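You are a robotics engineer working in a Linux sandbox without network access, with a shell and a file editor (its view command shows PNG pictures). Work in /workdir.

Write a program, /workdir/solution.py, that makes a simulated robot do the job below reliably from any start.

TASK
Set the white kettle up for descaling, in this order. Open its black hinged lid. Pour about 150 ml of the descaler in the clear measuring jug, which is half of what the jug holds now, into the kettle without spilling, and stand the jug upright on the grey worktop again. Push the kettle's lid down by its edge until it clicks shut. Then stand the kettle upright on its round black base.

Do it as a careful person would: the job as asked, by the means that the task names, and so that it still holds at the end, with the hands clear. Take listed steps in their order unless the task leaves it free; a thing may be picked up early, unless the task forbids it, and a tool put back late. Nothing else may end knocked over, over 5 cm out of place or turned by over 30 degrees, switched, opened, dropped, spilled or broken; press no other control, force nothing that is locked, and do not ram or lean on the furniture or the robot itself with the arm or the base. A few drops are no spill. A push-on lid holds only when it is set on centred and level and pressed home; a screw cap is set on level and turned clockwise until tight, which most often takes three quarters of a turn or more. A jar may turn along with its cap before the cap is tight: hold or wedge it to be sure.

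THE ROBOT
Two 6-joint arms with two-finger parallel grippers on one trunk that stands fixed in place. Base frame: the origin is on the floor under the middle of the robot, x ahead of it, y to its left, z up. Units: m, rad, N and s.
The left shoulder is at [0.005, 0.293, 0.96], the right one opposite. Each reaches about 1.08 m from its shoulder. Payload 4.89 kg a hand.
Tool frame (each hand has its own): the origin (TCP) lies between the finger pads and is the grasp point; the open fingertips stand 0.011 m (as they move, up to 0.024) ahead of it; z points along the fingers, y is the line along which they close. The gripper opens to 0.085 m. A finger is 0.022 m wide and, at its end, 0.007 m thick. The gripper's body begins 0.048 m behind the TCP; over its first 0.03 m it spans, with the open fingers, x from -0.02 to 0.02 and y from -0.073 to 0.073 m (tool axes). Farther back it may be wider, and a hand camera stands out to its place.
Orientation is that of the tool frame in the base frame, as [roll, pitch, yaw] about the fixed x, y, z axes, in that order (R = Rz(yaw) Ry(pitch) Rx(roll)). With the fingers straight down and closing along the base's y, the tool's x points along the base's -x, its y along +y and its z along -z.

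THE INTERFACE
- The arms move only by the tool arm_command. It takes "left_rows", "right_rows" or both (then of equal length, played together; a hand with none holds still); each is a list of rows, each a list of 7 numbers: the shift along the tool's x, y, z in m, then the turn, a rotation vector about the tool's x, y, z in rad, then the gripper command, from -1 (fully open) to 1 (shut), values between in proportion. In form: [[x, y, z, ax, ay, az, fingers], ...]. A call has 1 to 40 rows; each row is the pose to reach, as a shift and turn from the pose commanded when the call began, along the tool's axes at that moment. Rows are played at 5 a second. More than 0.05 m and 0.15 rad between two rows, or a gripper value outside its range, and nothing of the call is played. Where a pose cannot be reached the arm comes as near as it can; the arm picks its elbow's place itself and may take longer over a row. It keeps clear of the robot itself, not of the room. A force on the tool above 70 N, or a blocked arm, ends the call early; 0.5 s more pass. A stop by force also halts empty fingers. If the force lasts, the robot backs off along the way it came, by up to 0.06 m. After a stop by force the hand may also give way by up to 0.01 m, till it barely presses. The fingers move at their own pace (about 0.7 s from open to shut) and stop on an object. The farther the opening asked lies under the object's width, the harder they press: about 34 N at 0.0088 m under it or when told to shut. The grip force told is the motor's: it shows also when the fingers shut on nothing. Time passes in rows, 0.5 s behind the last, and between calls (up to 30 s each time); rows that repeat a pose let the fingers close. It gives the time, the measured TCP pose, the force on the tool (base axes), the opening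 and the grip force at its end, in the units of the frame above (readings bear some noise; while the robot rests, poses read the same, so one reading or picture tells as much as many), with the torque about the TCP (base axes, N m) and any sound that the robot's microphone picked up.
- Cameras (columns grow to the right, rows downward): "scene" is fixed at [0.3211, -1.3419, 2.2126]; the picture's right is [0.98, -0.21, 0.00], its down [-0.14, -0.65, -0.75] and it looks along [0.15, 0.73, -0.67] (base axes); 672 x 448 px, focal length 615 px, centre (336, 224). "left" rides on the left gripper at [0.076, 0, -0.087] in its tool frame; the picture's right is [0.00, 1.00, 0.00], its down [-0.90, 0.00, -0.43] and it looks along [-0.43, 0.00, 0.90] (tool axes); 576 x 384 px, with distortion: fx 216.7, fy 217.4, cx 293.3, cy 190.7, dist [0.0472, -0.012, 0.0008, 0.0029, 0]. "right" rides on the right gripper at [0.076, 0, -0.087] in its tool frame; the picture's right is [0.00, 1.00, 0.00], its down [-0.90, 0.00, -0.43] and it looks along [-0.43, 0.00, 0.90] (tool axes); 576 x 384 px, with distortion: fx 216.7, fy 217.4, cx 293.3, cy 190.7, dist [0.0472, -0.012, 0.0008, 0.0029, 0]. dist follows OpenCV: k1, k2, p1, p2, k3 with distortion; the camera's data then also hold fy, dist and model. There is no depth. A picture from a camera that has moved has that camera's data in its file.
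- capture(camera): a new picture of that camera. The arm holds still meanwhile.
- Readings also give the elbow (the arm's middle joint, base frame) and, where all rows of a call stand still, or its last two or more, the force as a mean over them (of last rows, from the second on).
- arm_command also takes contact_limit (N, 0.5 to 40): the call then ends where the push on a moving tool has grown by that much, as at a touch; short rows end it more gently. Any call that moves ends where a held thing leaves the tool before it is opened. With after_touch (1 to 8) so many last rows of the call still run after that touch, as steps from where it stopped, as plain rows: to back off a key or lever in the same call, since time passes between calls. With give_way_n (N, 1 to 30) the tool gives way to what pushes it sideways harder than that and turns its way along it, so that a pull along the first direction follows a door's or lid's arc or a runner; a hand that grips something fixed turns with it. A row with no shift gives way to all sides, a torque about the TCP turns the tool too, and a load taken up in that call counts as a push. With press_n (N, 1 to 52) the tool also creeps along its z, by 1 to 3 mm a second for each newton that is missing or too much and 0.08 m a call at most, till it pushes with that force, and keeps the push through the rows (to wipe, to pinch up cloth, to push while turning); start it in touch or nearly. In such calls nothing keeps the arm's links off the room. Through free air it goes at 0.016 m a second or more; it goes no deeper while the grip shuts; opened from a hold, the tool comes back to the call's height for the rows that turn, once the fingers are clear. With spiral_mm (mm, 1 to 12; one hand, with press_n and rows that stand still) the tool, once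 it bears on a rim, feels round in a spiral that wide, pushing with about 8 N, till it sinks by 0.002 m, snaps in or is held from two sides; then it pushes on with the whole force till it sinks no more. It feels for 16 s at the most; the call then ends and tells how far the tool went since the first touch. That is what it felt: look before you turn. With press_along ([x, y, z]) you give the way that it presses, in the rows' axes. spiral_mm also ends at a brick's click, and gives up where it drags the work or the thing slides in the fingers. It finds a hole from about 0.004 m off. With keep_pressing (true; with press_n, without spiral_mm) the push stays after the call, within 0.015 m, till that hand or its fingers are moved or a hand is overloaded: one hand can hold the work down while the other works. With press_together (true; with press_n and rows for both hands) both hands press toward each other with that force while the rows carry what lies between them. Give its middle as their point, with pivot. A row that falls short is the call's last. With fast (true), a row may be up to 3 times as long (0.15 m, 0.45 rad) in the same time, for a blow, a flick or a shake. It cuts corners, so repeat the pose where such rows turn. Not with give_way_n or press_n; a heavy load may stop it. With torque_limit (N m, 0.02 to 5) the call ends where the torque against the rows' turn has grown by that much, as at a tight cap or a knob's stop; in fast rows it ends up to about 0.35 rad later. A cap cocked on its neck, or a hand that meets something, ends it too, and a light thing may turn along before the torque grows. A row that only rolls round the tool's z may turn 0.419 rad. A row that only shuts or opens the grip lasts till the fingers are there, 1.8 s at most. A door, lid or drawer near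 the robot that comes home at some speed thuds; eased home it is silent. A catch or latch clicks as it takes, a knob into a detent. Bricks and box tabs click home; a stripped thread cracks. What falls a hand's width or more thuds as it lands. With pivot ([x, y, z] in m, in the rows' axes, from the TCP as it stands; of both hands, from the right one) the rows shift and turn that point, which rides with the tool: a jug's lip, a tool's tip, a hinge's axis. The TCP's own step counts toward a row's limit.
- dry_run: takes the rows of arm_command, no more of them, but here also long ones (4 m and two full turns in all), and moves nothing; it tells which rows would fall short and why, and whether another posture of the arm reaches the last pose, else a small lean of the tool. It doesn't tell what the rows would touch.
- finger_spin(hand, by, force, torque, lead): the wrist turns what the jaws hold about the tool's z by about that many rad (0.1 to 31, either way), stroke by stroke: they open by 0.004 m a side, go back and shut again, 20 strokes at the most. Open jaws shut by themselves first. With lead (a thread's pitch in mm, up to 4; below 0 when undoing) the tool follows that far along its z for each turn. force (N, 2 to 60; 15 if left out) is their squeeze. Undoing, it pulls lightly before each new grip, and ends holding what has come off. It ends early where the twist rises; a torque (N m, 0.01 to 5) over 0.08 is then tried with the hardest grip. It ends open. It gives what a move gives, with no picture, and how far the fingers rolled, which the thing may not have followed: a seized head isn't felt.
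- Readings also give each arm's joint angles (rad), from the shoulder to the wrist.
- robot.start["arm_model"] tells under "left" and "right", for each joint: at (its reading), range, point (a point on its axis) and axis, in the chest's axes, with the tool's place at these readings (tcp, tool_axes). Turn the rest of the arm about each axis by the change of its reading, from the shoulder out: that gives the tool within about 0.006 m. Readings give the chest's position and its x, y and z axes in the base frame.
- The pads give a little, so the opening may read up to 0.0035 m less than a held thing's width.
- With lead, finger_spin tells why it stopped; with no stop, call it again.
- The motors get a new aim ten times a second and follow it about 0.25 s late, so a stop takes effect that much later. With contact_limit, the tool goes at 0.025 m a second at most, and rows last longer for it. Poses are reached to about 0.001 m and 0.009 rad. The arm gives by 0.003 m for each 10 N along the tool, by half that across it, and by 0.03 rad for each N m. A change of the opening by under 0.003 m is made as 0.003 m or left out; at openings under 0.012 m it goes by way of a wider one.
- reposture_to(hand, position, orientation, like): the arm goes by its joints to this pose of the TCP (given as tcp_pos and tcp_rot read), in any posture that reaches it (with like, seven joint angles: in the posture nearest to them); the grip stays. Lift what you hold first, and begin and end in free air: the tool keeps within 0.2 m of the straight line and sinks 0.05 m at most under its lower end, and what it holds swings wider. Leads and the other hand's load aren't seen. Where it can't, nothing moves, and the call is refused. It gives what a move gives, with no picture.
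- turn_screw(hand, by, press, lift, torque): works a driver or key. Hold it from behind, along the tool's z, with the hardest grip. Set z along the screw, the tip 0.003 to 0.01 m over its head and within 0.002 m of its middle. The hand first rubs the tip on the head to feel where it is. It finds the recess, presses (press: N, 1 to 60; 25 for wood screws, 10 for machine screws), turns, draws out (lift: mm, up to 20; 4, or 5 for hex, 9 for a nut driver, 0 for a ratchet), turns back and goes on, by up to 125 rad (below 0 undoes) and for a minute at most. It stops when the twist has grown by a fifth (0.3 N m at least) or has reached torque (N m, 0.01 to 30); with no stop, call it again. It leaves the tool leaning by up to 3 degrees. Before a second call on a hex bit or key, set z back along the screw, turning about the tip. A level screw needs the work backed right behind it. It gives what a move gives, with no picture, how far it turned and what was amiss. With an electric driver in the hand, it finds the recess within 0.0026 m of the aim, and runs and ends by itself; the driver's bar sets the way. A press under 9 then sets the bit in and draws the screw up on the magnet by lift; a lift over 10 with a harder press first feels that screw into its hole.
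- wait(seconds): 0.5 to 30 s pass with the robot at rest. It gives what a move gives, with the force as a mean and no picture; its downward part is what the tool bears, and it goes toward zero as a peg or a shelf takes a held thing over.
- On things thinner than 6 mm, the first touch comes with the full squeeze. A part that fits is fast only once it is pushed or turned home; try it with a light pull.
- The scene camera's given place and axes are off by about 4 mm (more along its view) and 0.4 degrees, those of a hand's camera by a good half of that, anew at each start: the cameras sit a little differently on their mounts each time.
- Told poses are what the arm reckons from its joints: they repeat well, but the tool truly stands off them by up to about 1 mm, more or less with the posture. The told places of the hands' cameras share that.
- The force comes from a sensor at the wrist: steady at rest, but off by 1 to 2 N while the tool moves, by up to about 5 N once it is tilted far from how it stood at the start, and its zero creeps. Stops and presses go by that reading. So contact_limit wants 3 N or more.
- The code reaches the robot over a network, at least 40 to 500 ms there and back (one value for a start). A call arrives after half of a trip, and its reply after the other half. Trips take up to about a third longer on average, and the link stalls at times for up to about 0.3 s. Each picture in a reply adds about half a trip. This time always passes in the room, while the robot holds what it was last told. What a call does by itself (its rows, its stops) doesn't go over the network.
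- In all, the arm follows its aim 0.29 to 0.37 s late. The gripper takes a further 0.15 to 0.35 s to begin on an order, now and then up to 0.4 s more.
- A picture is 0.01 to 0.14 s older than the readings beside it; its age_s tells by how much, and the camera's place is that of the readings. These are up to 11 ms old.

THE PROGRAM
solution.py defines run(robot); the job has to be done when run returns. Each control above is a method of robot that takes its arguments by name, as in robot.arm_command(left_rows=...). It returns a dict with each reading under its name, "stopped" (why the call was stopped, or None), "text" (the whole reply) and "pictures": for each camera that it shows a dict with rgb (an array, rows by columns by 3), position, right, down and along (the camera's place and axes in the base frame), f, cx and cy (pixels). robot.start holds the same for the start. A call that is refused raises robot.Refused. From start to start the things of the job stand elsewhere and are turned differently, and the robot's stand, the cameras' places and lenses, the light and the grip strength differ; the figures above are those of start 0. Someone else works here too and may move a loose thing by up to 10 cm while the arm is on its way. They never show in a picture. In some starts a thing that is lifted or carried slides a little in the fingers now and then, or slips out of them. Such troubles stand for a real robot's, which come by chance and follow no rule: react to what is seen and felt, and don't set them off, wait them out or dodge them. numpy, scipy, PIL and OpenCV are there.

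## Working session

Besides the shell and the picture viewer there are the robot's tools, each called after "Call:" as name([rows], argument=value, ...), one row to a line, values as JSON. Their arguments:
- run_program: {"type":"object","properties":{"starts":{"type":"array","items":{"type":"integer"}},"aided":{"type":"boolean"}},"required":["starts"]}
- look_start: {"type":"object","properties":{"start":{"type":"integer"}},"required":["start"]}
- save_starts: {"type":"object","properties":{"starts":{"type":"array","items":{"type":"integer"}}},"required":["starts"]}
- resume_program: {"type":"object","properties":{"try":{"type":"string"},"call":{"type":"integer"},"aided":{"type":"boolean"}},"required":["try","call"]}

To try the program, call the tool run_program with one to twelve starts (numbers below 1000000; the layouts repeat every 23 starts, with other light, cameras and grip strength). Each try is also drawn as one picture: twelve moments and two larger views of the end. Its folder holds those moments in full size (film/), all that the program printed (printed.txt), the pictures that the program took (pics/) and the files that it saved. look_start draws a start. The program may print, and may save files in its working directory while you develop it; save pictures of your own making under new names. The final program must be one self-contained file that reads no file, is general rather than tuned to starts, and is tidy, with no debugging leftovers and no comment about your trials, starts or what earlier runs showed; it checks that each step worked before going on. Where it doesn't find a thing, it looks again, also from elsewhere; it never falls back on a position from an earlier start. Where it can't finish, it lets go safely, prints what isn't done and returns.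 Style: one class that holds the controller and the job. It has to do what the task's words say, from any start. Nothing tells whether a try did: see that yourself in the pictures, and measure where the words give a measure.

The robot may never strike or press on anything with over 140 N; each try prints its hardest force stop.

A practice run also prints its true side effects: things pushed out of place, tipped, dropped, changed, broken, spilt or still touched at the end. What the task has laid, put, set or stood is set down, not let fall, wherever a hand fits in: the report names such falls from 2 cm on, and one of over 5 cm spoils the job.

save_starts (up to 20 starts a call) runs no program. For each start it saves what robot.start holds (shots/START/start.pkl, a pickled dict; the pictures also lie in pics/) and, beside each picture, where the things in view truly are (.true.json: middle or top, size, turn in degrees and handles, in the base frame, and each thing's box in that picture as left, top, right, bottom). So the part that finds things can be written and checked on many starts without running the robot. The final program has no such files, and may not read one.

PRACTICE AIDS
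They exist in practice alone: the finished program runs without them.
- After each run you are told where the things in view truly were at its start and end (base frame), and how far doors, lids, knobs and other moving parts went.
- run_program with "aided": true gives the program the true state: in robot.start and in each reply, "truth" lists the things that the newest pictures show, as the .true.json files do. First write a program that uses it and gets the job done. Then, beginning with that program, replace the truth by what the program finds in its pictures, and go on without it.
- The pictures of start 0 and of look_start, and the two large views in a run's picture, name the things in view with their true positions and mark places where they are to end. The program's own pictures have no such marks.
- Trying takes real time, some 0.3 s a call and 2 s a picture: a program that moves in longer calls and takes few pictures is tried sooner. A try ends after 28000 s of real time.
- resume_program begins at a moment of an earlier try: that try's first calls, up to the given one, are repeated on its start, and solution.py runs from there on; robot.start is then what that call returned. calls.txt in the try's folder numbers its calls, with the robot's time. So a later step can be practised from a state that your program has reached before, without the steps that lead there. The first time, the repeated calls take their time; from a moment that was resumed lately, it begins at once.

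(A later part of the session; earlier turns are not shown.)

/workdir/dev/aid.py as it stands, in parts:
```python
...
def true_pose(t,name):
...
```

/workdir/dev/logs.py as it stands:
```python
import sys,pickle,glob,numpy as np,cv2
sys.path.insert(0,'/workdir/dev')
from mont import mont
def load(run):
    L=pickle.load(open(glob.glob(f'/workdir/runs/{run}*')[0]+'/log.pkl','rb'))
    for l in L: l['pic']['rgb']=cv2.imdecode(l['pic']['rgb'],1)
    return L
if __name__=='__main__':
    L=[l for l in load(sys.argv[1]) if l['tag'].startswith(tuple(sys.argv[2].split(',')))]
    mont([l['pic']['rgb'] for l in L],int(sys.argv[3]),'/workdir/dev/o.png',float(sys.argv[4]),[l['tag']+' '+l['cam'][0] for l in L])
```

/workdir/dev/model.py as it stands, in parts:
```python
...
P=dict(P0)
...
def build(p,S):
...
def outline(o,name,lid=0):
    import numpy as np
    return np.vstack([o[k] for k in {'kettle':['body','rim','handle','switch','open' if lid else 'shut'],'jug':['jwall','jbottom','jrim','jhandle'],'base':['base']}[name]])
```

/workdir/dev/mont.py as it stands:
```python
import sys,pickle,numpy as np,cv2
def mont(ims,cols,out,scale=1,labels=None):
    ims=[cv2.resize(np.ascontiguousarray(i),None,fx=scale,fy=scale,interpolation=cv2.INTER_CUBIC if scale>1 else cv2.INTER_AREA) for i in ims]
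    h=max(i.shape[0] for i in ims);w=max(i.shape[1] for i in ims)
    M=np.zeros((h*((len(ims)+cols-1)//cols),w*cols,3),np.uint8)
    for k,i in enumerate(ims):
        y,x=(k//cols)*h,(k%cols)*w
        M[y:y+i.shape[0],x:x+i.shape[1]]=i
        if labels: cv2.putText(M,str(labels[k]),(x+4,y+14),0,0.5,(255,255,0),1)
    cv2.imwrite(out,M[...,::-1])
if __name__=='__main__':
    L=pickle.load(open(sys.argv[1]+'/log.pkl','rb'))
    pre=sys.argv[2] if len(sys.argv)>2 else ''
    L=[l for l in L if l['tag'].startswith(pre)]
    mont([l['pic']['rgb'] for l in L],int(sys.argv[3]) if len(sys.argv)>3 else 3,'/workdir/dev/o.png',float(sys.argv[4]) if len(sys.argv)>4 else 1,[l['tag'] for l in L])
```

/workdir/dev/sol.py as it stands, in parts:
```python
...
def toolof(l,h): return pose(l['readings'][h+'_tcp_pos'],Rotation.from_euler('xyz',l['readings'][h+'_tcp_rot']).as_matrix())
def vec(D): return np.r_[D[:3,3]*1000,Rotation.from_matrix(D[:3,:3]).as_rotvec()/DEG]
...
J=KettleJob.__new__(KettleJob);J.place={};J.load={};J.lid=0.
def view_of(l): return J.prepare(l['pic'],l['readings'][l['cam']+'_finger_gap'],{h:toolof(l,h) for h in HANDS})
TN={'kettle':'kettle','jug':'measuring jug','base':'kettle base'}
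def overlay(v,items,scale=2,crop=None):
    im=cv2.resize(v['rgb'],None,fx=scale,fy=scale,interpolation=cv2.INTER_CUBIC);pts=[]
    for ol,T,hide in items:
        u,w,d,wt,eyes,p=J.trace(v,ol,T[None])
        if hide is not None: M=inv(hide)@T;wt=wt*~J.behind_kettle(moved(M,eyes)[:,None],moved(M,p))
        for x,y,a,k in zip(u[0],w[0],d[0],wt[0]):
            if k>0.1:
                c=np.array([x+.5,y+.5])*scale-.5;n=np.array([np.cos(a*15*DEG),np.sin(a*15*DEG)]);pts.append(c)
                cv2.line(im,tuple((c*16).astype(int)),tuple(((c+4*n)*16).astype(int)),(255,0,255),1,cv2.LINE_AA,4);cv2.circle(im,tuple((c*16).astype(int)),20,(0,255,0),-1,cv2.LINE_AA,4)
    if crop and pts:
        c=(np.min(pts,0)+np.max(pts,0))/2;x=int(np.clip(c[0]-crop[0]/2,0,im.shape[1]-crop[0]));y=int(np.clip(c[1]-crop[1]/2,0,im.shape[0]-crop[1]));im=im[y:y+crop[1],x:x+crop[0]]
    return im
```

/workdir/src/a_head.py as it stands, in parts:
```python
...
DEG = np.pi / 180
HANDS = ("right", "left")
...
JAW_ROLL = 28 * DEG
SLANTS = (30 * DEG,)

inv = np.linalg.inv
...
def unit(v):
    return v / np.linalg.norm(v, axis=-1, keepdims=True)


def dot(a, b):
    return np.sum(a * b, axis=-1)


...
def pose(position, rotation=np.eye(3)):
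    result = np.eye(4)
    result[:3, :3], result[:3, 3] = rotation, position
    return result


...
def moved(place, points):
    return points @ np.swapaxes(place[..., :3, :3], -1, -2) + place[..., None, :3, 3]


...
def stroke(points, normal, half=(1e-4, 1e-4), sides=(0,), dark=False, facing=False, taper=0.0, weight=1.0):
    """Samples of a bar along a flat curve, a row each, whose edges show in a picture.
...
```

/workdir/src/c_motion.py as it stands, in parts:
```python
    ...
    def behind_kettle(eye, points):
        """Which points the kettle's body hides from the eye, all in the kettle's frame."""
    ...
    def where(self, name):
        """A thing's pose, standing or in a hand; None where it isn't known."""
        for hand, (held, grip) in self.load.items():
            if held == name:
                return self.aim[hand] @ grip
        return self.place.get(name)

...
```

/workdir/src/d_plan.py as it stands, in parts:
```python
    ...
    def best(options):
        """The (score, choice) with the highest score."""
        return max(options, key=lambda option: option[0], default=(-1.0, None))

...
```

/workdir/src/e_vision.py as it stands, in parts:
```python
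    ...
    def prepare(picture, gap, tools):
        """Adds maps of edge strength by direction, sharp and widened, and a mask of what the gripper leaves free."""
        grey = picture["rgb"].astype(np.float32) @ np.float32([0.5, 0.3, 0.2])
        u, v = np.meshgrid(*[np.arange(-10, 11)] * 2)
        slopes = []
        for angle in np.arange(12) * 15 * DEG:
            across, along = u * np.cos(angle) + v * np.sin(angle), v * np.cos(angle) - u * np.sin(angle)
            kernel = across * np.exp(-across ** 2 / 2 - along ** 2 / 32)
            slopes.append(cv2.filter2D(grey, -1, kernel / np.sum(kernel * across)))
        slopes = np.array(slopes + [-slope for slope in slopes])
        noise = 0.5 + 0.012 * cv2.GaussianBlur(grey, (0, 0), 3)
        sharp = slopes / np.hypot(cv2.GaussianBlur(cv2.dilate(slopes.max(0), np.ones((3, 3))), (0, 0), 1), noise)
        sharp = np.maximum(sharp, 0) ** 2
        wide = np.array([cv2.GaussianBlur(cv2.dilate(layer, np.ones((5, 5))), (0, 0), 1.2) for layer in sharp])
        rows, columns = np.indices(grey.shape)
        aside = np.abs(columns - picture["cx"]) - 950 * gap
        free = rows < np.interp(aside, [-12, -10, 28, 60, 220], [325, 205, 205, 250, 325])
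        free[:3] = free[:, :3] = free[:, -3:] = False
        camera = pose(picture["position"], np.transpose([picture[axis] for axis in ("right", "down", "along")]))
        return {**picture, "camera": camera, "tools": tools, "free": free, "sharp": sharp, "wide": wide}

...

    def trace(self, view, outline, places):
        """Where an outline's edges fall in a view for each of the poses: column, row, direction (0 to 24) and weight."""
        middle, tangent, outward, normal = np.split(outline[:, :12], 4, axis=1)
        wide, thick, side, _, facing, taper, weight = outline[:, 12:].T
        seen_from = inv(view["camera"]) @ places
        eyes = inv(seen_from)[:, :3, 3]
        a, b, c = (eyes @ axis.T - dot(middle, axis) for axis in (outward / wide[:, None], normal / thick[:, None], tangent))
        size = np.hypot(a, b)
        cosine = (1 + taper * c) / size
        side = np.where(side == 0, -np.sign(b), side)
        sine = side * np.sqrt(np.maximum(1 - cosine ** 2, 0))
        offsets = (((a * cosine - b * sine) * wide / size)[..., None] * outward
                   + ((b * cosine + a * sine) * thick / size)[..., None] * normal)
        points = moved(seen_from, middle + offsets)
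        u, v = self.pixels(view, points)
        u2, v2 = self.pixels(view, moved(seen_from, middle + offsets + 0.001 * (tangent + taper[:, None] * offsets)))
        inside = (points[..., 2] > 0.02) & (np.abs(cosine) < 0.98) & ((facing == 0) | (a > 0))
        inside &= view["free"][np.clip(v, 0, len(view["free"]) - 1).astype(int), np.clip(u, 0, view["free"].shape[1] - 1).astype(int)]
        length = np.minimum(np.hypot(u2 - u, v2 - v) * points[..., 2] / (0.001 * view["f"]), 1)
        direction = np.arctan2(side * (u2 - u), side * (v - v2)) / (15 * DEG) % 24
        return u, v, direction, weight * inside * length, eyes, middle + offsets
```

View /workdir/dev/o.png

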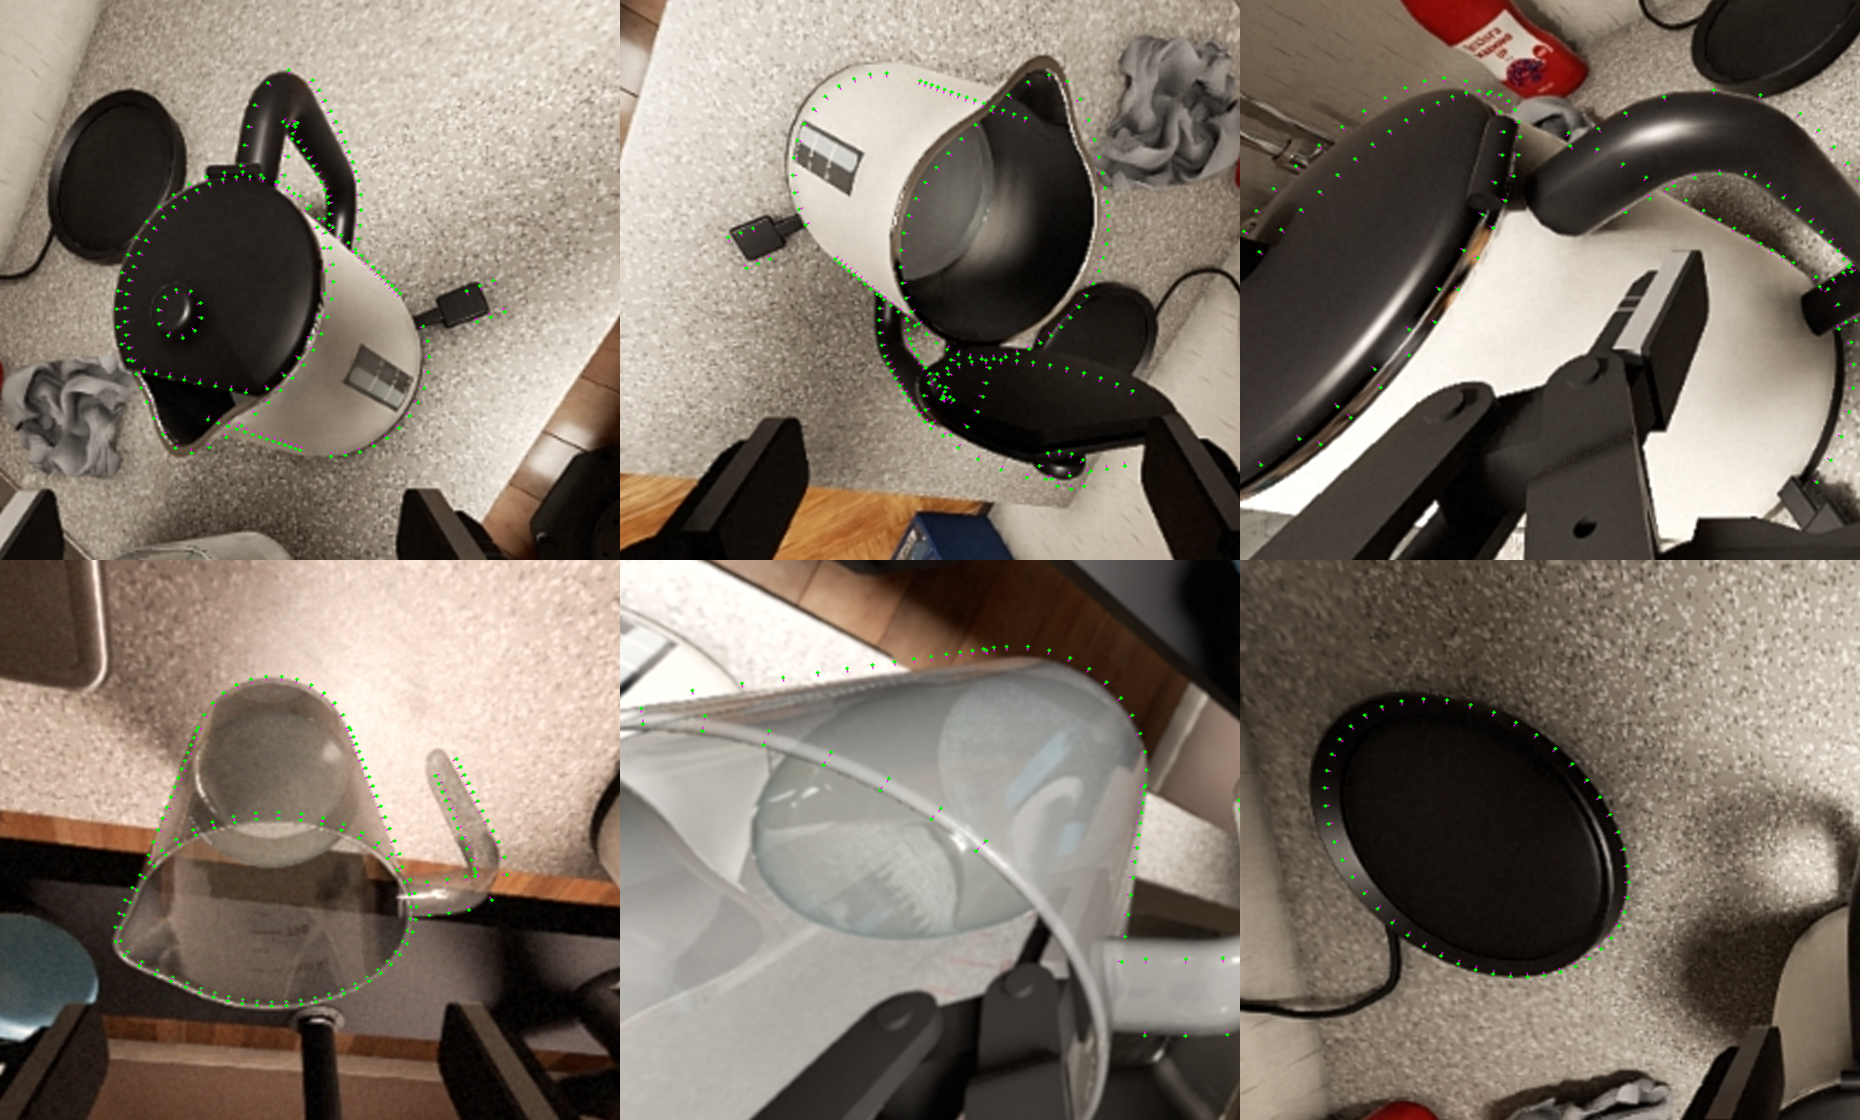

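```bash
cd /workdir; python3 - <<'E'
p='src/e_vision.py';s=open(p).read()
s=s.replace("np.arctan2(side * (u2 - u), side * (v - v2))","np.arctan2(side * (u - u2), side * (v2 - v))")
s=s.replace('''        noise = 0.5 + 0.012 * cv2.GaussianBlur(grey, (0, 0), 3)
''','''        noise = NOISE[0] + NOISE[1] * cv2.GaussianBlur(grey, (0, 0), 3)
''').replace("sharp = np.maximum(sharp, 0) ** 2","sharp = (200 * np.clip(sharp, 0, 1.1) ** 2).astype(np.uint8)")
s=s.replace('''        length = np.minimum(''','''        kettle = places if name == "kettle" else self.where("kettle")
        if kettle is not None:
            local = inv(kettle) @ places
            inside &= ~self.behind_kettle(moved(local, eyes[:, None]), moved(local, middle + offsets))
        length = np.minimum(''').replace("def trace(self, view, outline, places):","def trace(self, view, name, outline, places):").replace("weight * inside * length, eyes, middle + offsets","weight * inside * length")
s+='''
    def match(self, views, name, outline, places, layer):
        """For each of the poses, the summed strength of the edges under the outline, and how much of it shows."""
        strength = shown = 0
        for view in views:
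            u, v, direction, weight = self.trace(view, name, outline, places)
            seen = weight > 0
            either = seen & (outline[:, 15] == 0)
            edges = np.zeros((2, *u.shape))
            for k, which in enumerate((seen, either)):
                at = [direction[which] + 12 * k, v[which], u[which]]
                edges[k, which] = map_coordinates(view[layer], at, float, order=1, mode="grid-wrap") / 200
            strength, shown = strength + dot(edges.max(0), weight), shown + weight.sum(1)
        return strength, shown

    def evidence(self, views, name, outline, places, layer):
        """The strength beyond what chance gives."""
        strength, shown = self.match(views, name, outline, places, layer)
        return strength - CHANCE[layer] * shown

    def fit(self, views, name, outline, place, pivot, spread, first=300):
        """The pose near place, shifted and turned about the pivot by about spread, at which the outline lies best."""
        def poses(steps):
            result = np.tile(np.eye(4), (len(steps), 1, 1))
            result[:, :3, :3] = Rotation.from_rotvec(steps[:, 3:] * spread[3:] * DEG).as_matrix()
            result[:, :3, 3] = steps[:, :3] * spread[:3] / 1000 + pivot - result[:, :3, :3] @ pivot
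            return place @ result

        random, mean, scatter, spread = np.random.default_rng(0), np.zeros(6), np.eye(6), np.array(spread, float)
        for count, layer in [(first, "wide")] + [(100, "wide")] * 4 + [(100, "sharp")] * 10:
            steps = random.multivariate_normal(mean, scatter, count)
            scores = self.evidence(views, name, outline, poses(steps), layer) - 0.3 * dot(steps, steps)
            better = steps[np.argsort(-scores)[:16]]
            shares = unit(np.arange(16.0, 0, -1) ** 0.75) ** 2
            scatter = 0.35 * scatter + 0.65 * (better - mean).T * shares @ (better - mean)
            mean = shares @ better
        return poses(mean[None])[0]
'''
open(p,'w').write(s)
p='src/a_head.py';s=open(p).read()
s=s.replace("SLANTS = ","NOISE = 0.8, 0.02\nCHANCE = {\"sharp\": 0.1, \"wide\": 0.25}\nSLANTS = ")
open(p,'w').write(s)
p='dev/sol.py';s=open(p).read()
s=s.replace('''    for ol,T,hide in items:
        u,w,d,wt,eyes,p=J.trace(v,ol,T[None])
        if hide is not None: M=inv(hide)@T;wt=wt*~J.behind_kettle(moved(M,eyes)[:,None],moved(M,p))
''','''    for n,ol,T in items:
        u,w,d,wt=J.trace(v,n,ol,T[None])
''')
open(p,'w').write(s)
E
free -g | head -2
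cat > dev/calib.py <<'E'
import sys,json;sys.path.insert(0,'/workdir/dev')
from sol import *
name=sys.argv[1];rounds=int(sys.argv[2])
runs=sorted(glob.glob('/workdir/runs/01[89]_*'))+sorted(glob.glob('/workdir/runs/02*_*'))
rng=np.random.default_rng(1);P=dict(model.P);o=model.build(P,globals());D=[];C=[]
for r in runs:
    if not glob.glob(r+'/log.pkl'): continue
    for l in load(r.split('/')[-1])[3:]:
        if TN[name] not in l['fresh'] or 'kettle' not in l['truth']: continue
        T=true_pose(l['truth'],name);d=np.linalg.norm(T[:3,3]+0.1*Z-l['pic']['position'])
        held=any(n==name for n,_ in l['load'].values())
        if d<(0.36 if name!='base' else 0.5) and T[2,3]>0.9 and (name!='base' or np.linalg.norm(true_pose(l['truth'],'kettle')[:2,3]-T[:2,3])>0.15): C.append((l,T,held))
rng.shuffle(C);nh=0
for l,T,held in C:
    if held and nh>=(45 if name=='jug' else 15): continue
    v=view_of(l);lid=l['truth']['kettle lid']['now']>40;K=true_pose(l['truth'],'kettle');J.place={'kettle':K}
    ol=model.outline(o,name,lid)
    if J.match([v],name,ol,T[None],'sharp')[1][0]>0.3*ol[:,-1].sum(): D.append(dict(v=v,T=T,K=K,lid=lid,held=held,F=T));nh+=held
    if len(D)>=110: break
print(len(D),nh)
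keys={'kettle':[k for k in P if k[0] in'kfrhls'],'jug':[k for k in P if k[0] in'jg'],'base':[k for k in P if k[:2]=='b_']}[name]
keys=[k for k in keys if k not in('h0x','h6x','g0x','g4z','sw0','sw1')]
def total(P,parts,layer='sharp'):
    o=model.build(P,globals());t=0
    for d in D:
        J.place={'kettle':d['K']};use=[o[k] for k in parts if k!=('shut' if d['lid'] else 'open')]
        if use: t+=J.evidence([d['v']],name,np.vstack(use),d['F'][None],layer)[0]
    return t
for it in range(rounds):
    o=model.build(P,globals());E=[]
    for d in D:
        J.place={'kettle':d['K']};ol=model.outline(o,name,d['lid'])
        d['F']=J.fit([d['v']],name,ol,d['T'],np.array([0,0,0.1*(name!='base')]),(2.5,2.5,2.5)+((1.2,1.2,1.5) if d['held'] else (0.3,0.3,0.8*(name!='base'))))
        a,b=J.match([d['v']],name,ol,d['F'][None],'sharp');E.append(np.r_[vec(inv(d['T'])@d['F']),a/b])
    E=np.array(E);h=np.array([d['held'] for d in D])
    for m in (~h,h):
        if m.any(): print(it,'mean',E[m].mean(0).round(2),'sd',E[m].std(0).round(2),flush=True)
    if name!='base':
        m=E[~h].mean(0);B=pose(-m[:3]*[1,0,1]/1000)
        for d in D: d['F']=d['F']@B
    for k in keys:
        step=(0.01 if k.endswith('fl') else 0.001)*(1 if it<2 else 0.5)
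        o1=model.build({**P,k:P[k]+step},globals());o=model.build(P,globals());parts=[q for q in o if not np.allclose(o[q],o1[q],atol=1e-7)]
        xs=[x for x in P[k]+step*np.array([-2,-1,-.4,0,.4,1,2]) if x>2e-4 or not k.endswith(('_a','_b'))]
        P[k]=round(float(xs[int(np.argmax([total({**P,k:x},parts) for x in xs]))]),5)
print({k:P[k] for k in keys})
old=json.load(open('/workdir/dev/model.json')) if glob.glob('/workdir/dev/model.json') else {}
json.dump({**old,**{k:P[k] for k in keys}},open('/workdir/dev/model.json','w'))
E
export OMP_NUM_THREADS=1; (time python3 dev/calib.py kettle 4) > /tmp/k.txt 2>&1 & (python3 dev/calib.py base 4; python3 dev/calib.py jug 4) > /tmp/j.txt 2>&1; wait; cat /tmp/k.txt /tmp/j.txt
```

```text
               total        used        free      shared  buff/cache   available
Mem:               3           0           3           0           0           3
63 4
0 mean [-1.96  0.3  -1.77 -0.07 -0.2   0.04  0.38] sd [1.95 3.13 3.76 0.37 0.3  0.69 0.06]
0 mean [-1.75 -1.1  -3.46 -0.62 -0.5   1.87  0.36] sd [3.29 3.84 1.03 0.65 0.51 0.65 0.01]
1 mean [-0.45 -0.34  0.19  0.11 -0.34  0.32  0.42] sd [2.77 2.54 3.9  0.32 0.35 0.59 0.05]
1 mean [ 0.2  -4.34 -3.06 -1.36 -0.13  2.53  0.41] sd [2.94 1.57 1.01 0.34 0.85 0.94 0.03]
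2 mean [-0.45 -0.24  0.07  0.14 -0.29  0.26  0.43] sd [2.92 2.62 3.95 0.31 0.33 0.61 0.06]
2 mean [ 0.18 -4.12 -3.34 -1.52  0.    2.3   0.42] sd [2.58 1.74 0.75 0.31 0.85 0.84 0.04]
3 mean [-0.22 -0.08 -0.15  0.13 -0.28  0.27  0.44] sd [2.9  2.72 3.91 0.33 0.29 0.54 0.06]
3 mean [ 0.26 -4.2  -3.23 -1.54 -0.    2.51  0.42] sd [2.66 1.72 0.72 0.25 0.9  0.88 0.04]
{'k_r': 0.077, 'k_fl': -0.098, 'foot_r': 0.0774, 'foot_z': 0.0054, 'foot_a': 0.003, 'foot_b': 0.0046, 'rim_r': 0.0575, 'rim_z': 0.1972, 'ks0': 0.0255, 'ks1': 0.0178, 'ks2': 0.0066, 'ks3': 0.0035, 'ks4': 0.0026, 'h0z': 0.1797, 'h1x': 0.0955, 'h1z': 0.1801, 'h2x': 0.1161, 'h2z': 0.16, 'h3x': 0.1196, 'h3z': 0.1095, 'h4x': 0.1212, 'h4z': 0.071, 'h5x': 0.1014, 'h5z': 0.0464, 'h6z': 0.042, 'h_a': 0.0108, 'h_b': 0.0109, 'lid_r': 0.0512, 'lid_z': 0.2004, 'lid_a': 0.005, 'lid_b': 0.0058, 'lid_f': -0.0395, 'kn_x': -0.0135, 'kn_r': 0.0043, 'kn_z': 0.2251, 'kn_a': 0.0049, 'kn_b': 0.0044, 'sw_z': 0.0225, 'sw_t': -0.0614, 'sw_a': 0.0059, 'sw_b': 0.0132}

real	1m25.949s
user	1m23.180s
sys	0m2.093s
70 0
0 mean [-2.01  0.47  3.51 -0.04 -0.23  0.    0.62] sd [3.29 3.17 2.92 0.24 0.21 0.   0.21]
1 mean [-1.65  0.29  3.08 -0.02 -0.21  0.    0.65] sd [2.71 2.91 2.8  0.21 0.16 0.   0.21]
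2 mean [-1.02  0.29  2.19 -0.01 -0.16  0.    0.67] sd [2.41 2.65 2.54 0.16 0.14 0.   0.21]
3 mean [-0.74  0.33  1.82 -0.01 -0.14  0.    0.67] sd [2.24 2.54 2.47 0.13 0.13 0.   0.21]
{'b_r': 0.0852, 'b_z': 0.012, 'b_a': 0.0058, 'b_b': 0.0122}
88 45
0 mean [ 0.02  0.21  1.11 -0.01 -0.05 -0.49  0.51] sd [1.5  2.66 2.3  0.32 0.19 0.81 0.03]
0 mean [-0.24  0.68 -0.86 -0.11 -0.39  0.34  0.52] sd [2.08 3.15 2.13 1.   0.64 1.19 0.07]
1 mean [ 0.03  0.21  0.34  0.02  0.01 -0.4   0.53] sd [1.51 2.62 2.39 0.26 0.18 0.84 0.03]
1 mean [-0.23  0.82 -1.75 -0.19 -0.32  0.38  0.53] sd [2.04 2.96 2.16 0.92 0.54 0.97 0.07]
2 mean [ 0.06  0.21  0.15  0.02 -0.   -0.38  0.54] sd [1.49 2.65 2.37 0.26 0.18 0.91 0.04]
2 mean [-0.13  0.84 -1.97 -0.21 -0.33  0.41  0.54] sd [2.02 3.06 1.99 0.98 0.57 1.05 0.07]
3 mean [ 0.06  0.25  0.11  0.02 -0.01 -0.35  0.54] sd [1.48 2.67 2.34 0.23 0.17 0.88 0.04]
3 mean [-0.21  0.76 -2.05 -0.22 -0.31  0.44  0.54] sd [1.98 3.11 2.04 0.98 0.54 0.93 0.07]
{'j_r': 0.05, 'j_fl': 0.069, 'jb_r': 0.0482, 'jb_z': 0.0036, 'jb_a': 0.002, 'jr_r': 0.0586, 'jr_z': 0.1458, 'jr_a': 0.001, 'jr_b': 0.001, 'js0': 0.0119, 'js1': 0.0092, 'js2': 0.0024, 'js3': 0.0005, 'js4': 0.0001, 'g0z': 0.1384, 'g1x': 0.0837, 'g1z': 0.1384, 'g2x': 0.0918, 'g2z': 0.1294, 'g3x': 0.096, 'g3z': 0.12, 'g4x': 0.0932, 'g_a': 0.006, 'g_b': 0.0082}
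```

```bash
cd /workdir; cat > dev/camerr.py <<'E'
import sys,json;sys.path.insert(0,'/workdir/dev')
from sol import *
from scipy.optimize import minimize
o=model.build(model.P,globals());out={}
for s in sys.argv[1:]:
  Ls=[l for r in sorted(glob.glob(f'/workdir/runs/01[89]_start{s}')+glob.glob(f'/workdir/runs/02*_start{s}')) if glob.glob(r+'/log.pkl') for l in load(r.split('/')[-1]+'')[1:]]
  for h in HANDS:
    D=[]
    for l in Ls:
        if l['cam']!=h or 'kettle' not in l['truth']: continue
        K=true_pose(l['truth'],'kettle');held=[n for n,_ in l['load'].values()]
        it=[(n,model.outline(o,n,l['truth']['kettle lid']['now']>40),true_pose(l['truth'],n)) for n in TN if TN[n] in l['fresh'] and n not in held and l['truth'][TN[n]].get('tilt',0)==0]
        if it and len(D)<14 and not any(np.linalg.norm(d[0]['position']-l['pic']['position'])<0.02 for d in D): D.append((view_of(l),K,it));last=l
    def ev(steps,layer):
        t=0;Es=np.array([pose(x[:3]/1000,Rotation.from_rotvec(x[3:]*DEG).as_matrix()) for x in steps])
        for v,K,it in D:
            for n,ol,T in it:
                J.place={'kettle':K};C=v['camera'];t=t+J.evidence([v],n,ol,C@inv(Es)@inv(C)@T,layer)
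        return t
    rng=np.random.default_rng(0);m=np.zeros(6);C=np.diag([3,3,4,.25,.25,.25])**2
    for layer in['wide']*3+['sharp']*9:
        x=rng.multivariate_normal(m,C,80);b=x[np.argsort(-ev(x,layer))[:12]];C=.35*C+.65*(b-m).T@(b-m)/12;m=b.mean(0)
    told=inv(toolof(last,h))@D[-1][0]['camera'];p=last['pic']
    print(s,h,len(D),m.round(2),'told',(told[:3,3]*1000).round(1),told[:3,2].round(3),'f %.1f %.1f %.1f'%(p['f'],p['cx'],p['cy']),flush=True);out[s+h]=m.tolist()
json.dump(out,open('/tmp/camerr_%s.json'%sys.argv[1],'w'))
E
sed -i "s#glob.glob(f'/workdir/runs/{run}\*')\[0\]#(glob.glob(f'/workdir/runs/{run}') or glob.glob(f'/workdir/runs/{run}*'))[0]#" dev/logs.py
export OMP_NUM_THREADS=1; python3 dev/camerr.py 0 1 2 > /tmp/a.txt 2>&1 & python3 dev/camerr.py 3 6 9 > /tmp/b.txt 2>&1; wait; cat /tmp/a.txt /tmp/b.txt
python3 - <<'E'
import sys;sys.path.insert(0,'/workdir/dev')
from sol import *
ims=[]
for r in['018_start0','018_start1']:
    L=[l for l in load(r) if l['cam']=='right' and l['readings']['right_finger_gap']>0.084]
    im=(np.mean([l['pic']['rgb'] for l in L],0)/255)**0.6*255;im=cv2.resize(im.astype(np.uint8)[200:384],None,fx=3,fy=3,interpolation=cv2.INTER_CUBIC);ims.append(im);print([l['readings']['right_finger_gap'] for l in L])
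mont(ims,1,'/workdir/dev/o.png',1)
E
```

```text
0 right 13 [ 1.68  0.85  0.53 -0.25  0.24  0.18] told [ 76.4   0.2 -86.8] [-0.429 -0.001  0.903] f 216.7 293.3 190.7
0 left 13 [ 1.17  2.19  6.31 -0.09 -0.47  0.07] told [ 75.1  -0.2 -87. ] [-0.43   0.001  0.903] f 216.7 293.3 190.7
1 right 14 [ 0.62 -1.4  -1.94 -0.17 -0.1   0.26] told [ 75.6   0.7 -86.7] [-0.431  0.001  0.902] f 216.7 293.3 190.7
1 left 9 [-2.32 -0.53  5.02 -0.12  0.28  0.07] told [ 74.9   1.2 -87.7] [-0.432 -0.005  0.902] f 216.7 293.3 190.7
2 right 14 [-0.52 -0.65  3.73  0.    0.38 -0.21] told [ 75.9  -0.6 -86.8] [-0.431 -0.001  0.902] f 216.7 293.3 190.7
2 left 8 [ 4.13 -1.06  2.91  0.14 -0.09 -0.02] told [ 75.7   0.5 -87.1] [-0.428 -0.003  0.904] f 216.7 293.3 190.7
3 right 14 [ 1.07  0.85 -1.36  0.2   0.19  0.08] told [ 75.2   0.5 -87.1] [-0.431 -0.002  0.902] f 216.7 293.3 190.7
3 left 5 [-0.88  2.14 -1.56 -0.05  0.12  0.07] told [ 75.6   0.6 -86.3] [-0.429 -0.     0.903] f 216.7 293.3 190.7
6 right 14 [ 0.34 -0.55  1.88 -0.29  0.03  0.05] told [ 76.  -1. -86.] [-0.427  0.001  0.904] f 216.7 293.3 190.7
6 left 7 [ 3.29  1.87 -7.1   0.06  0.25  0.13] told [ 75.9  -0.5 -86.7] [-0.431  0.001  0.902] f 216.7 293.3 190.7
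9 right 14 [ 0.17  1.19 -1.26  0.56  0.08 -0.03] told [ 75.9   0.1 -86.6] [-0.435  0.001  0.9  ] f 216.7 293.3 190.7
9 left 5 [-2.91  1.72 -0.   -0.21  0.17 -0.08] told [ 75.9  -0.2 -86.5] [-0.43   0.002  0.903] f 216.7 293.3 190.7
[0.0853, 0.0853, 0.0853, 0.0853, 0.0853, 0.0853, 0.0853, 0.0853, 0.0853, 0.0853]
[0.0853, 0.0853, 0.0853, 0.0853, 0.0853, 0.0853, 0.0853, 0.0853, 0.0853, 0.0853, 0.0853, 0.0853]
```

View /workdir/dev/o.png

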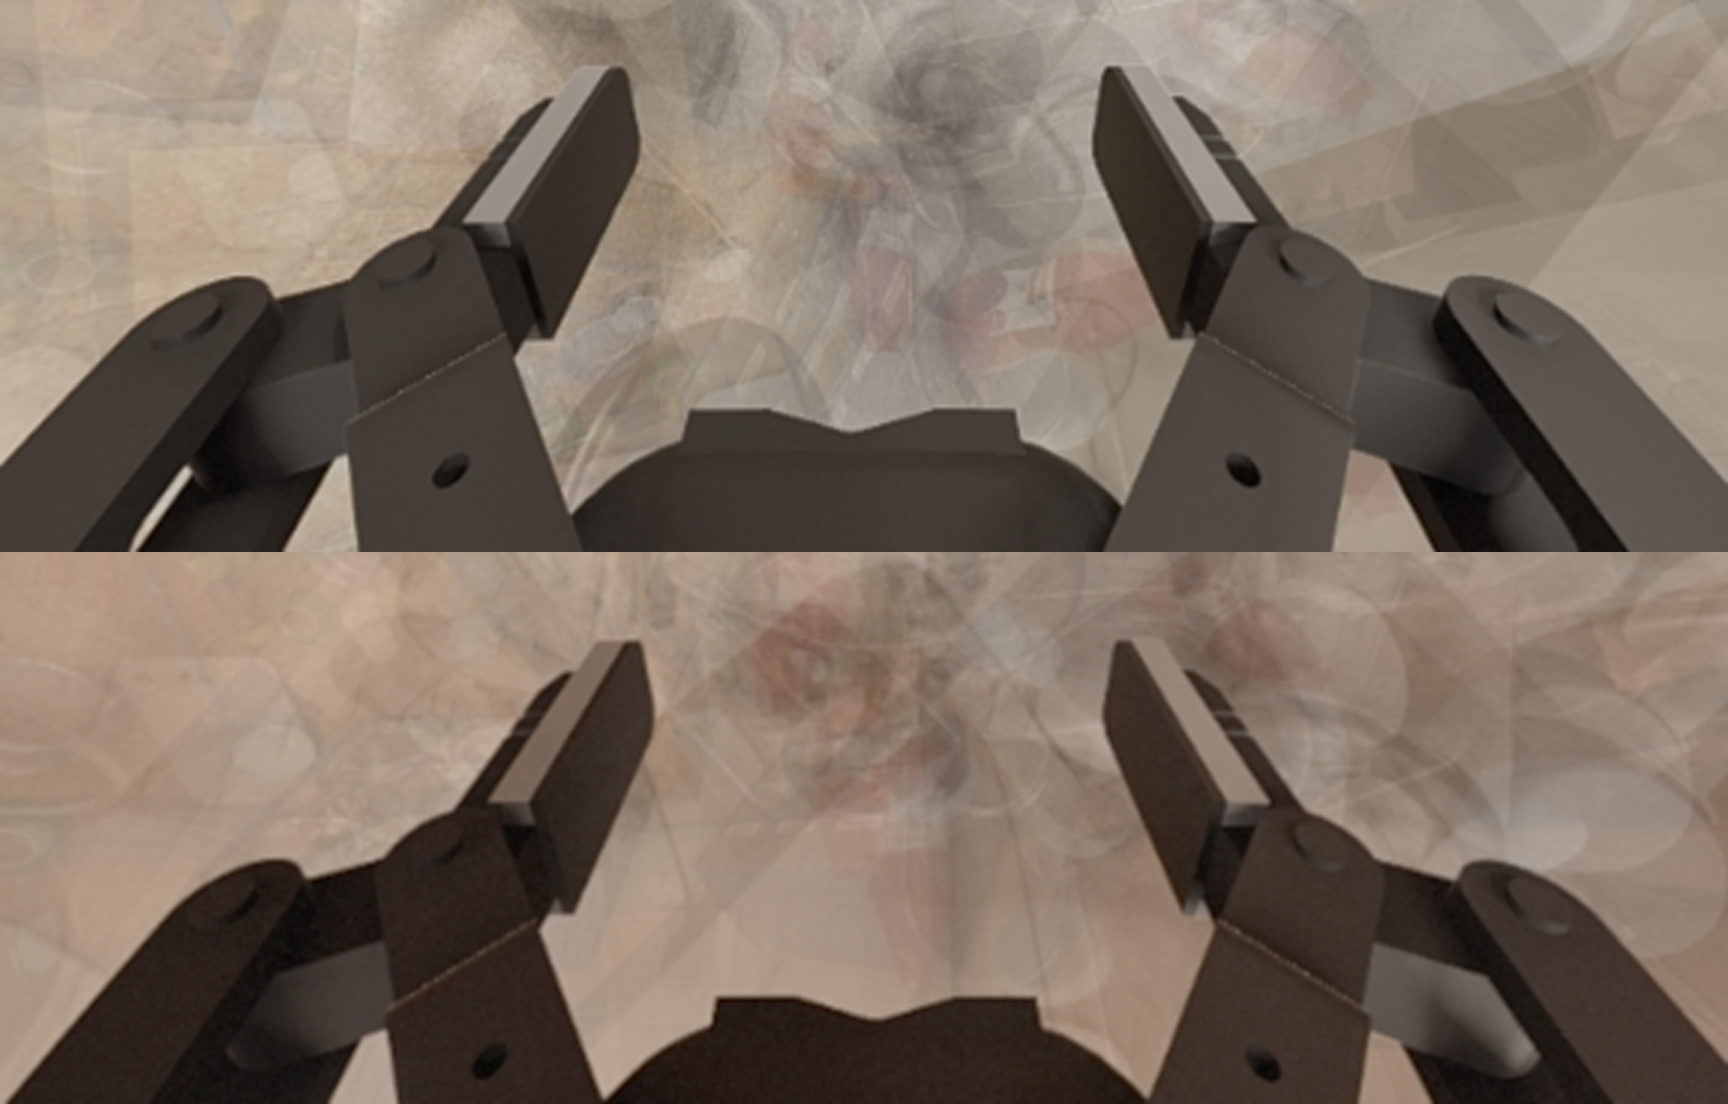

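```bash
cd /workdir; cat > dev/fing.py <<'E'
import sys,json;sys.path.insert(0,'/workdir/dev')
from sol import *
E={};[E.update(json.load(open(f))) for f in glob.glob('/tmp/camerr_*.json')]
def Emat(x): x=np.array(x);return pose(x[:3]/1000,Rotation.from_rotvec(x[3:]*DEG).as_matrix())
def ray(pic,uv):
    K=np.array([[pic['f'],0,pic['cx']],[0,pic['fy'],pic['cy']],[0,0,1]]);xy=cv2.undistortPoints(np.array(uv,float).reshape(-1,1,2),K,np.array(pic['dist']))[:,0];return np.c_[xy,np.ones(len(xy))]
cams={}
for k in E:
    h=k[1:];L=[l for l in load('018_start'+k[0]) if l['cam']==h and l['readings'][h+'_finger_gap']>0.0845][:5];V=[]
    for l in L:
        v=view_of(l);v['camera']=inv(toolof(l,h))@v['camera'];v['free']=np.pad(np.ones((378,570),bool),3);V.append(v)
    cams[k]=V
v=cams['0right'][0];C=v['camera']@Emat(E['0right'])
S=[((8,457),(130,330),.0135),((185,293),(240,277),.0135),((282,297),(345,282),.007),((440,222),(518,118),.006),((636,165),(555,332),-.011),((516,360),(571,512),.0195),((693,409),(768,409),.02),((582,67),(618,67),.011)]
G=[]
for a,b,x in S:
    d=ray(v,[((p[0]-1)/3,200+(p[1]-1)/3) for p in(a,b)])@C[:3,:3].T;P=C[:3,3]+d*((x-C[0,3])/d[:,:1]);G.append([x,*P[0,1:],*P[1,1:]])
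G=np.array(G)*1000;print(G.round(1))
def ol(G): return np.vstack([stroke(np.linspace((x,s*a,b),(x,s*c,d),6)/1000,X,sides=(1,)) for x,a,b,c,d in G for s in(1,-1)])
def fit(V,G): return J.fit(V,'gripper',ol(G),np.eye(4),np.array([.076,0,-.087]),(3,2.5,3.5,.15,.15,.15),800)
for it in range(3):
    F={k:fit(V,G) for k,V in cams.items()}
    R=np.array([vec(inv(V[0]['camera']@Emat(E[k]))@inv(F[k])@V[0]['camera']) for k,V in cams.items()]);print('mean',R.mean(0).round(2),'sd',R.std(0).round(2))
    m=np.median(R,0);C=cams['0right'][0]['camera'];B=C@Emat(np.r_[m[:3],0,0,0])@inv(C);B[1,3]=0
    for k in F: F[k]=F[k]@B
    G[:,0]-=B[0,3]*1000;G[:,[2,4]]-=B[2,3]*1000
    for i in range(len(G)):
        for j in (1,2,3,4):
            def tot(d): g=G[i].copy();g[j]+=d;return sum(J.evidence(cams[k][:3],'gripper',ol([g]),F[k][None],'sharp')[0] for k in F)
            G[i,j]+=max((-.3,-.12,0,.12,.3),key=tot)
print(G.round(1).tolist())
for k,V in cams.items():
    F0=fit(V,G);e=lambda F:vec(inv(V[0]['camera'])@inv(F)@V[0]['camera'])
    a,b=J.match(V,'gripper',ol(G),F0[None],'sharp')
    print(k,np.round(E[k],1)[:3],e(F0).round(1)[:3],'q %.2f'%(a/b)[0],'single err',[round(float(np.abs(e(fit([v],G))-e(F0))[:3].max()),1) for v in V])
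E
python3 dev/fing.py
```

```text
[[ 13.5 -72.9 -52.3 -74.2 -40.5]
 [ 13.5 -72.7 -36.3 -68.7 -34.5]
 [  7.  -68.8 -31.9 -63.  -30. ]
 [  6.  -58.1 -20.1 -58.7   1.8]
 [-11.  -44.5   9.2 -44.6 -24. ]
 [ 19.5 -30.5 -48.6 -20.9 -59.8]
 [ 20.  -13.8 -53.3  -7.7 -53.4]
 [ 11.  -50.2   9.1 -44.    9. ]]
mean [-0.09 -1.95 -1.44 -0.13  0.02  0.09] sd [1.12 1.13 1.05 0.22 0.26 0.16]
mean [ 0.15 -0.31 -0.26 -0.11 -0.06  0.13] sd [1.17 1.07 1.1  0.18 0.21 0.14]
mean [ 0.06  0.09 -0.09 -0.09 -0.02  0.12] sd [1.29 1.06 1.08 0.17 0.24 0.16]
[[11.2, -72.9, -51.6, -74.2, -40.0], [11.2, -72.7, -35.8, -68.8, -34.2], [4.7, -68.5, -31.8, -62.7, -29.6], [3.7, -58.3, -19.8, -58.2, 1.8], [-13.3, -43.6, 9.2, -43.7, -23.9], [17.2, -29.9, -48.4, -20.6, -59.3], [17.7, -12.9, -53.0, -7.6, -53.1], [8.7, -49.5, 9.7, -44.9, 9.7]]
3right [ 1.1  0.9 -1.4] [ 1.7 -0.2 -1.3] q 0.64 single err [0.4, 0.4, 1.3, 0.2, 0.4]
3left [-0.9  2.1 -1.6] [-0.8  0.6 -1.7] q 0.65 single err [0.7, 0.8, 0.2, 0.2, 0.1]
6right [ 0.3 -0.6  1.9] [0.7 0.4 1. ] q 0.62 single err [0.5, 0.1, 1.3, 0.6, 0.1]
6left [ 3.3  1.9 -7.1] [ 3.9  2.1 -5.4] q 0.54 single err [1.3, 0.6, 0.9, 0.8, 0.7]
9right [ 0.2  1.2 -1.3] [ 0.3 -0.  -0.8] q 0.52 single err [0.8, 1.4, 0.6, 1.2, 0.3]
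9left [-2.9  1.7 -0. ] [-2.5  1.7 -2. ] q 0.45 single err [0.4, 0.4, 1.3, 1.4, 0.6]
0right [1.7 0.9 0.5] [2.9 2.4 0.7] q 0.48 single err [0.3, 0.8, 0.7, 0.6, 0.6]
0left [1.2 2.2 6.3] [-0.3  1.6  7. ] q 0.66 single err [0.1, 0.4, 0.2, 0.5, 1.0]
1right [ 0.6 -1.4 -1.9] [ 1.4 -1.7 -1.5] q 0.51 single err [0.9, 1.0, 0.5, 0.5, 1.1]
1left [-2.3 -0.5  5. ] [-1.1  1.4  2.7] q 0.53 single err [1.3, 0.5, 0.1, 0.2, 0.9]
2right [-0.5 -0.6  3.7] [-0.1  0.2  3.8] q 0.54 single err [0.1, 0.2, 1.4, 0.3, 0.4]
2left [ 4.1 -1.1  2.9] [ 0.6 -0.2  3.6] q 0.58 single err [0.5, 0.2, 1.9, 2.1, 0.2]
```

```bash
cd /workdir; cat > dev/fing2.py <<'E'
import sys,json;sys.path.insert(0,'/workdir/dev')
from sol import *
G=np.array([[11.2, -72.9, -51.6, -74.2, -40.0], [11.2, -72.7, -35.8, -68.8, -34.2], [4.7, -68.5, -31.8, -62.7, -29.6], [3.7, -58.3, -19.8, -58.2, 1.8], [-13.3, -43.6, 9.2, -43.7, -23.9], [17.2, -29.9, -48.4, -20.6, -59.3], [17.7, -12.9, -53.0, -7.6, -53.1], [8.7, -49.5, 9.7, -44.9, 9.7]])
def ol(G): return np.vstack([stroke(np.linspace((x,s*a,b),(x,s*c,d),6)/1000,X,sides=(1,)) for x,a,b,c,d in G for s in(1,-1)])
R=[]
for s in range(40):
    st=pickle.load(open(f'/workdir/shots/{s}/start.pkl','rb'))
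    for h in HANDS:
        l=dict(pic=st['pictures'][h],readings=st,cam=h);v=view_of(l);v['camera']=inv(toolof(l,h))@v['camera'];v['free']=np.pad(np.ones((378,570),bool),3)
        F=J.fit([v],'gripper',ol(G),np.eye(4),np.array([.076,0,-.087]),(3,2.5,3.5,.15,.15,.15),800);a,b=J.match([v],'gripper',ol(G),F[None],'sharp')
        R.append(np.r_[vec(inv(F)@pose([.076,0,-.087]))[:3]-[76,0,-87],a/b,v['camera'][:3,3]*1000,v['f'],v['cx'],st[h+'_finger_gap']])
R=np.array(R);print(R.mean(0),R.std(0),R.min(0),R.max(0),np.sort(R[:,3])[:10],sep='\n')
E
python3 dev/fing2.py
```

```text
[ -0.7483   0.3476  -0.055    0.6609  75.6576   0.0168 -86.4053 216.7    293.3      0.0852]
[1.7046 1.3009 2.6073 0.0595 0.4169 0.399  0.1969 0.     0.     0.0001]
[ -5.4901  -2.2761  -7.0432   0.509   74.8002  -0.8939 -86.8518 216.7    293.3      0.0851]
[  3.6136   3.2583   6.9289   0.7906  76.5548   0.728  -86.0005 216.7    293.3      0.0853]
[0.509  0.5174 0.5435 0.5442 0.5508 0.5619 0.5737 0.5771 0.5814 0.583 ]
```

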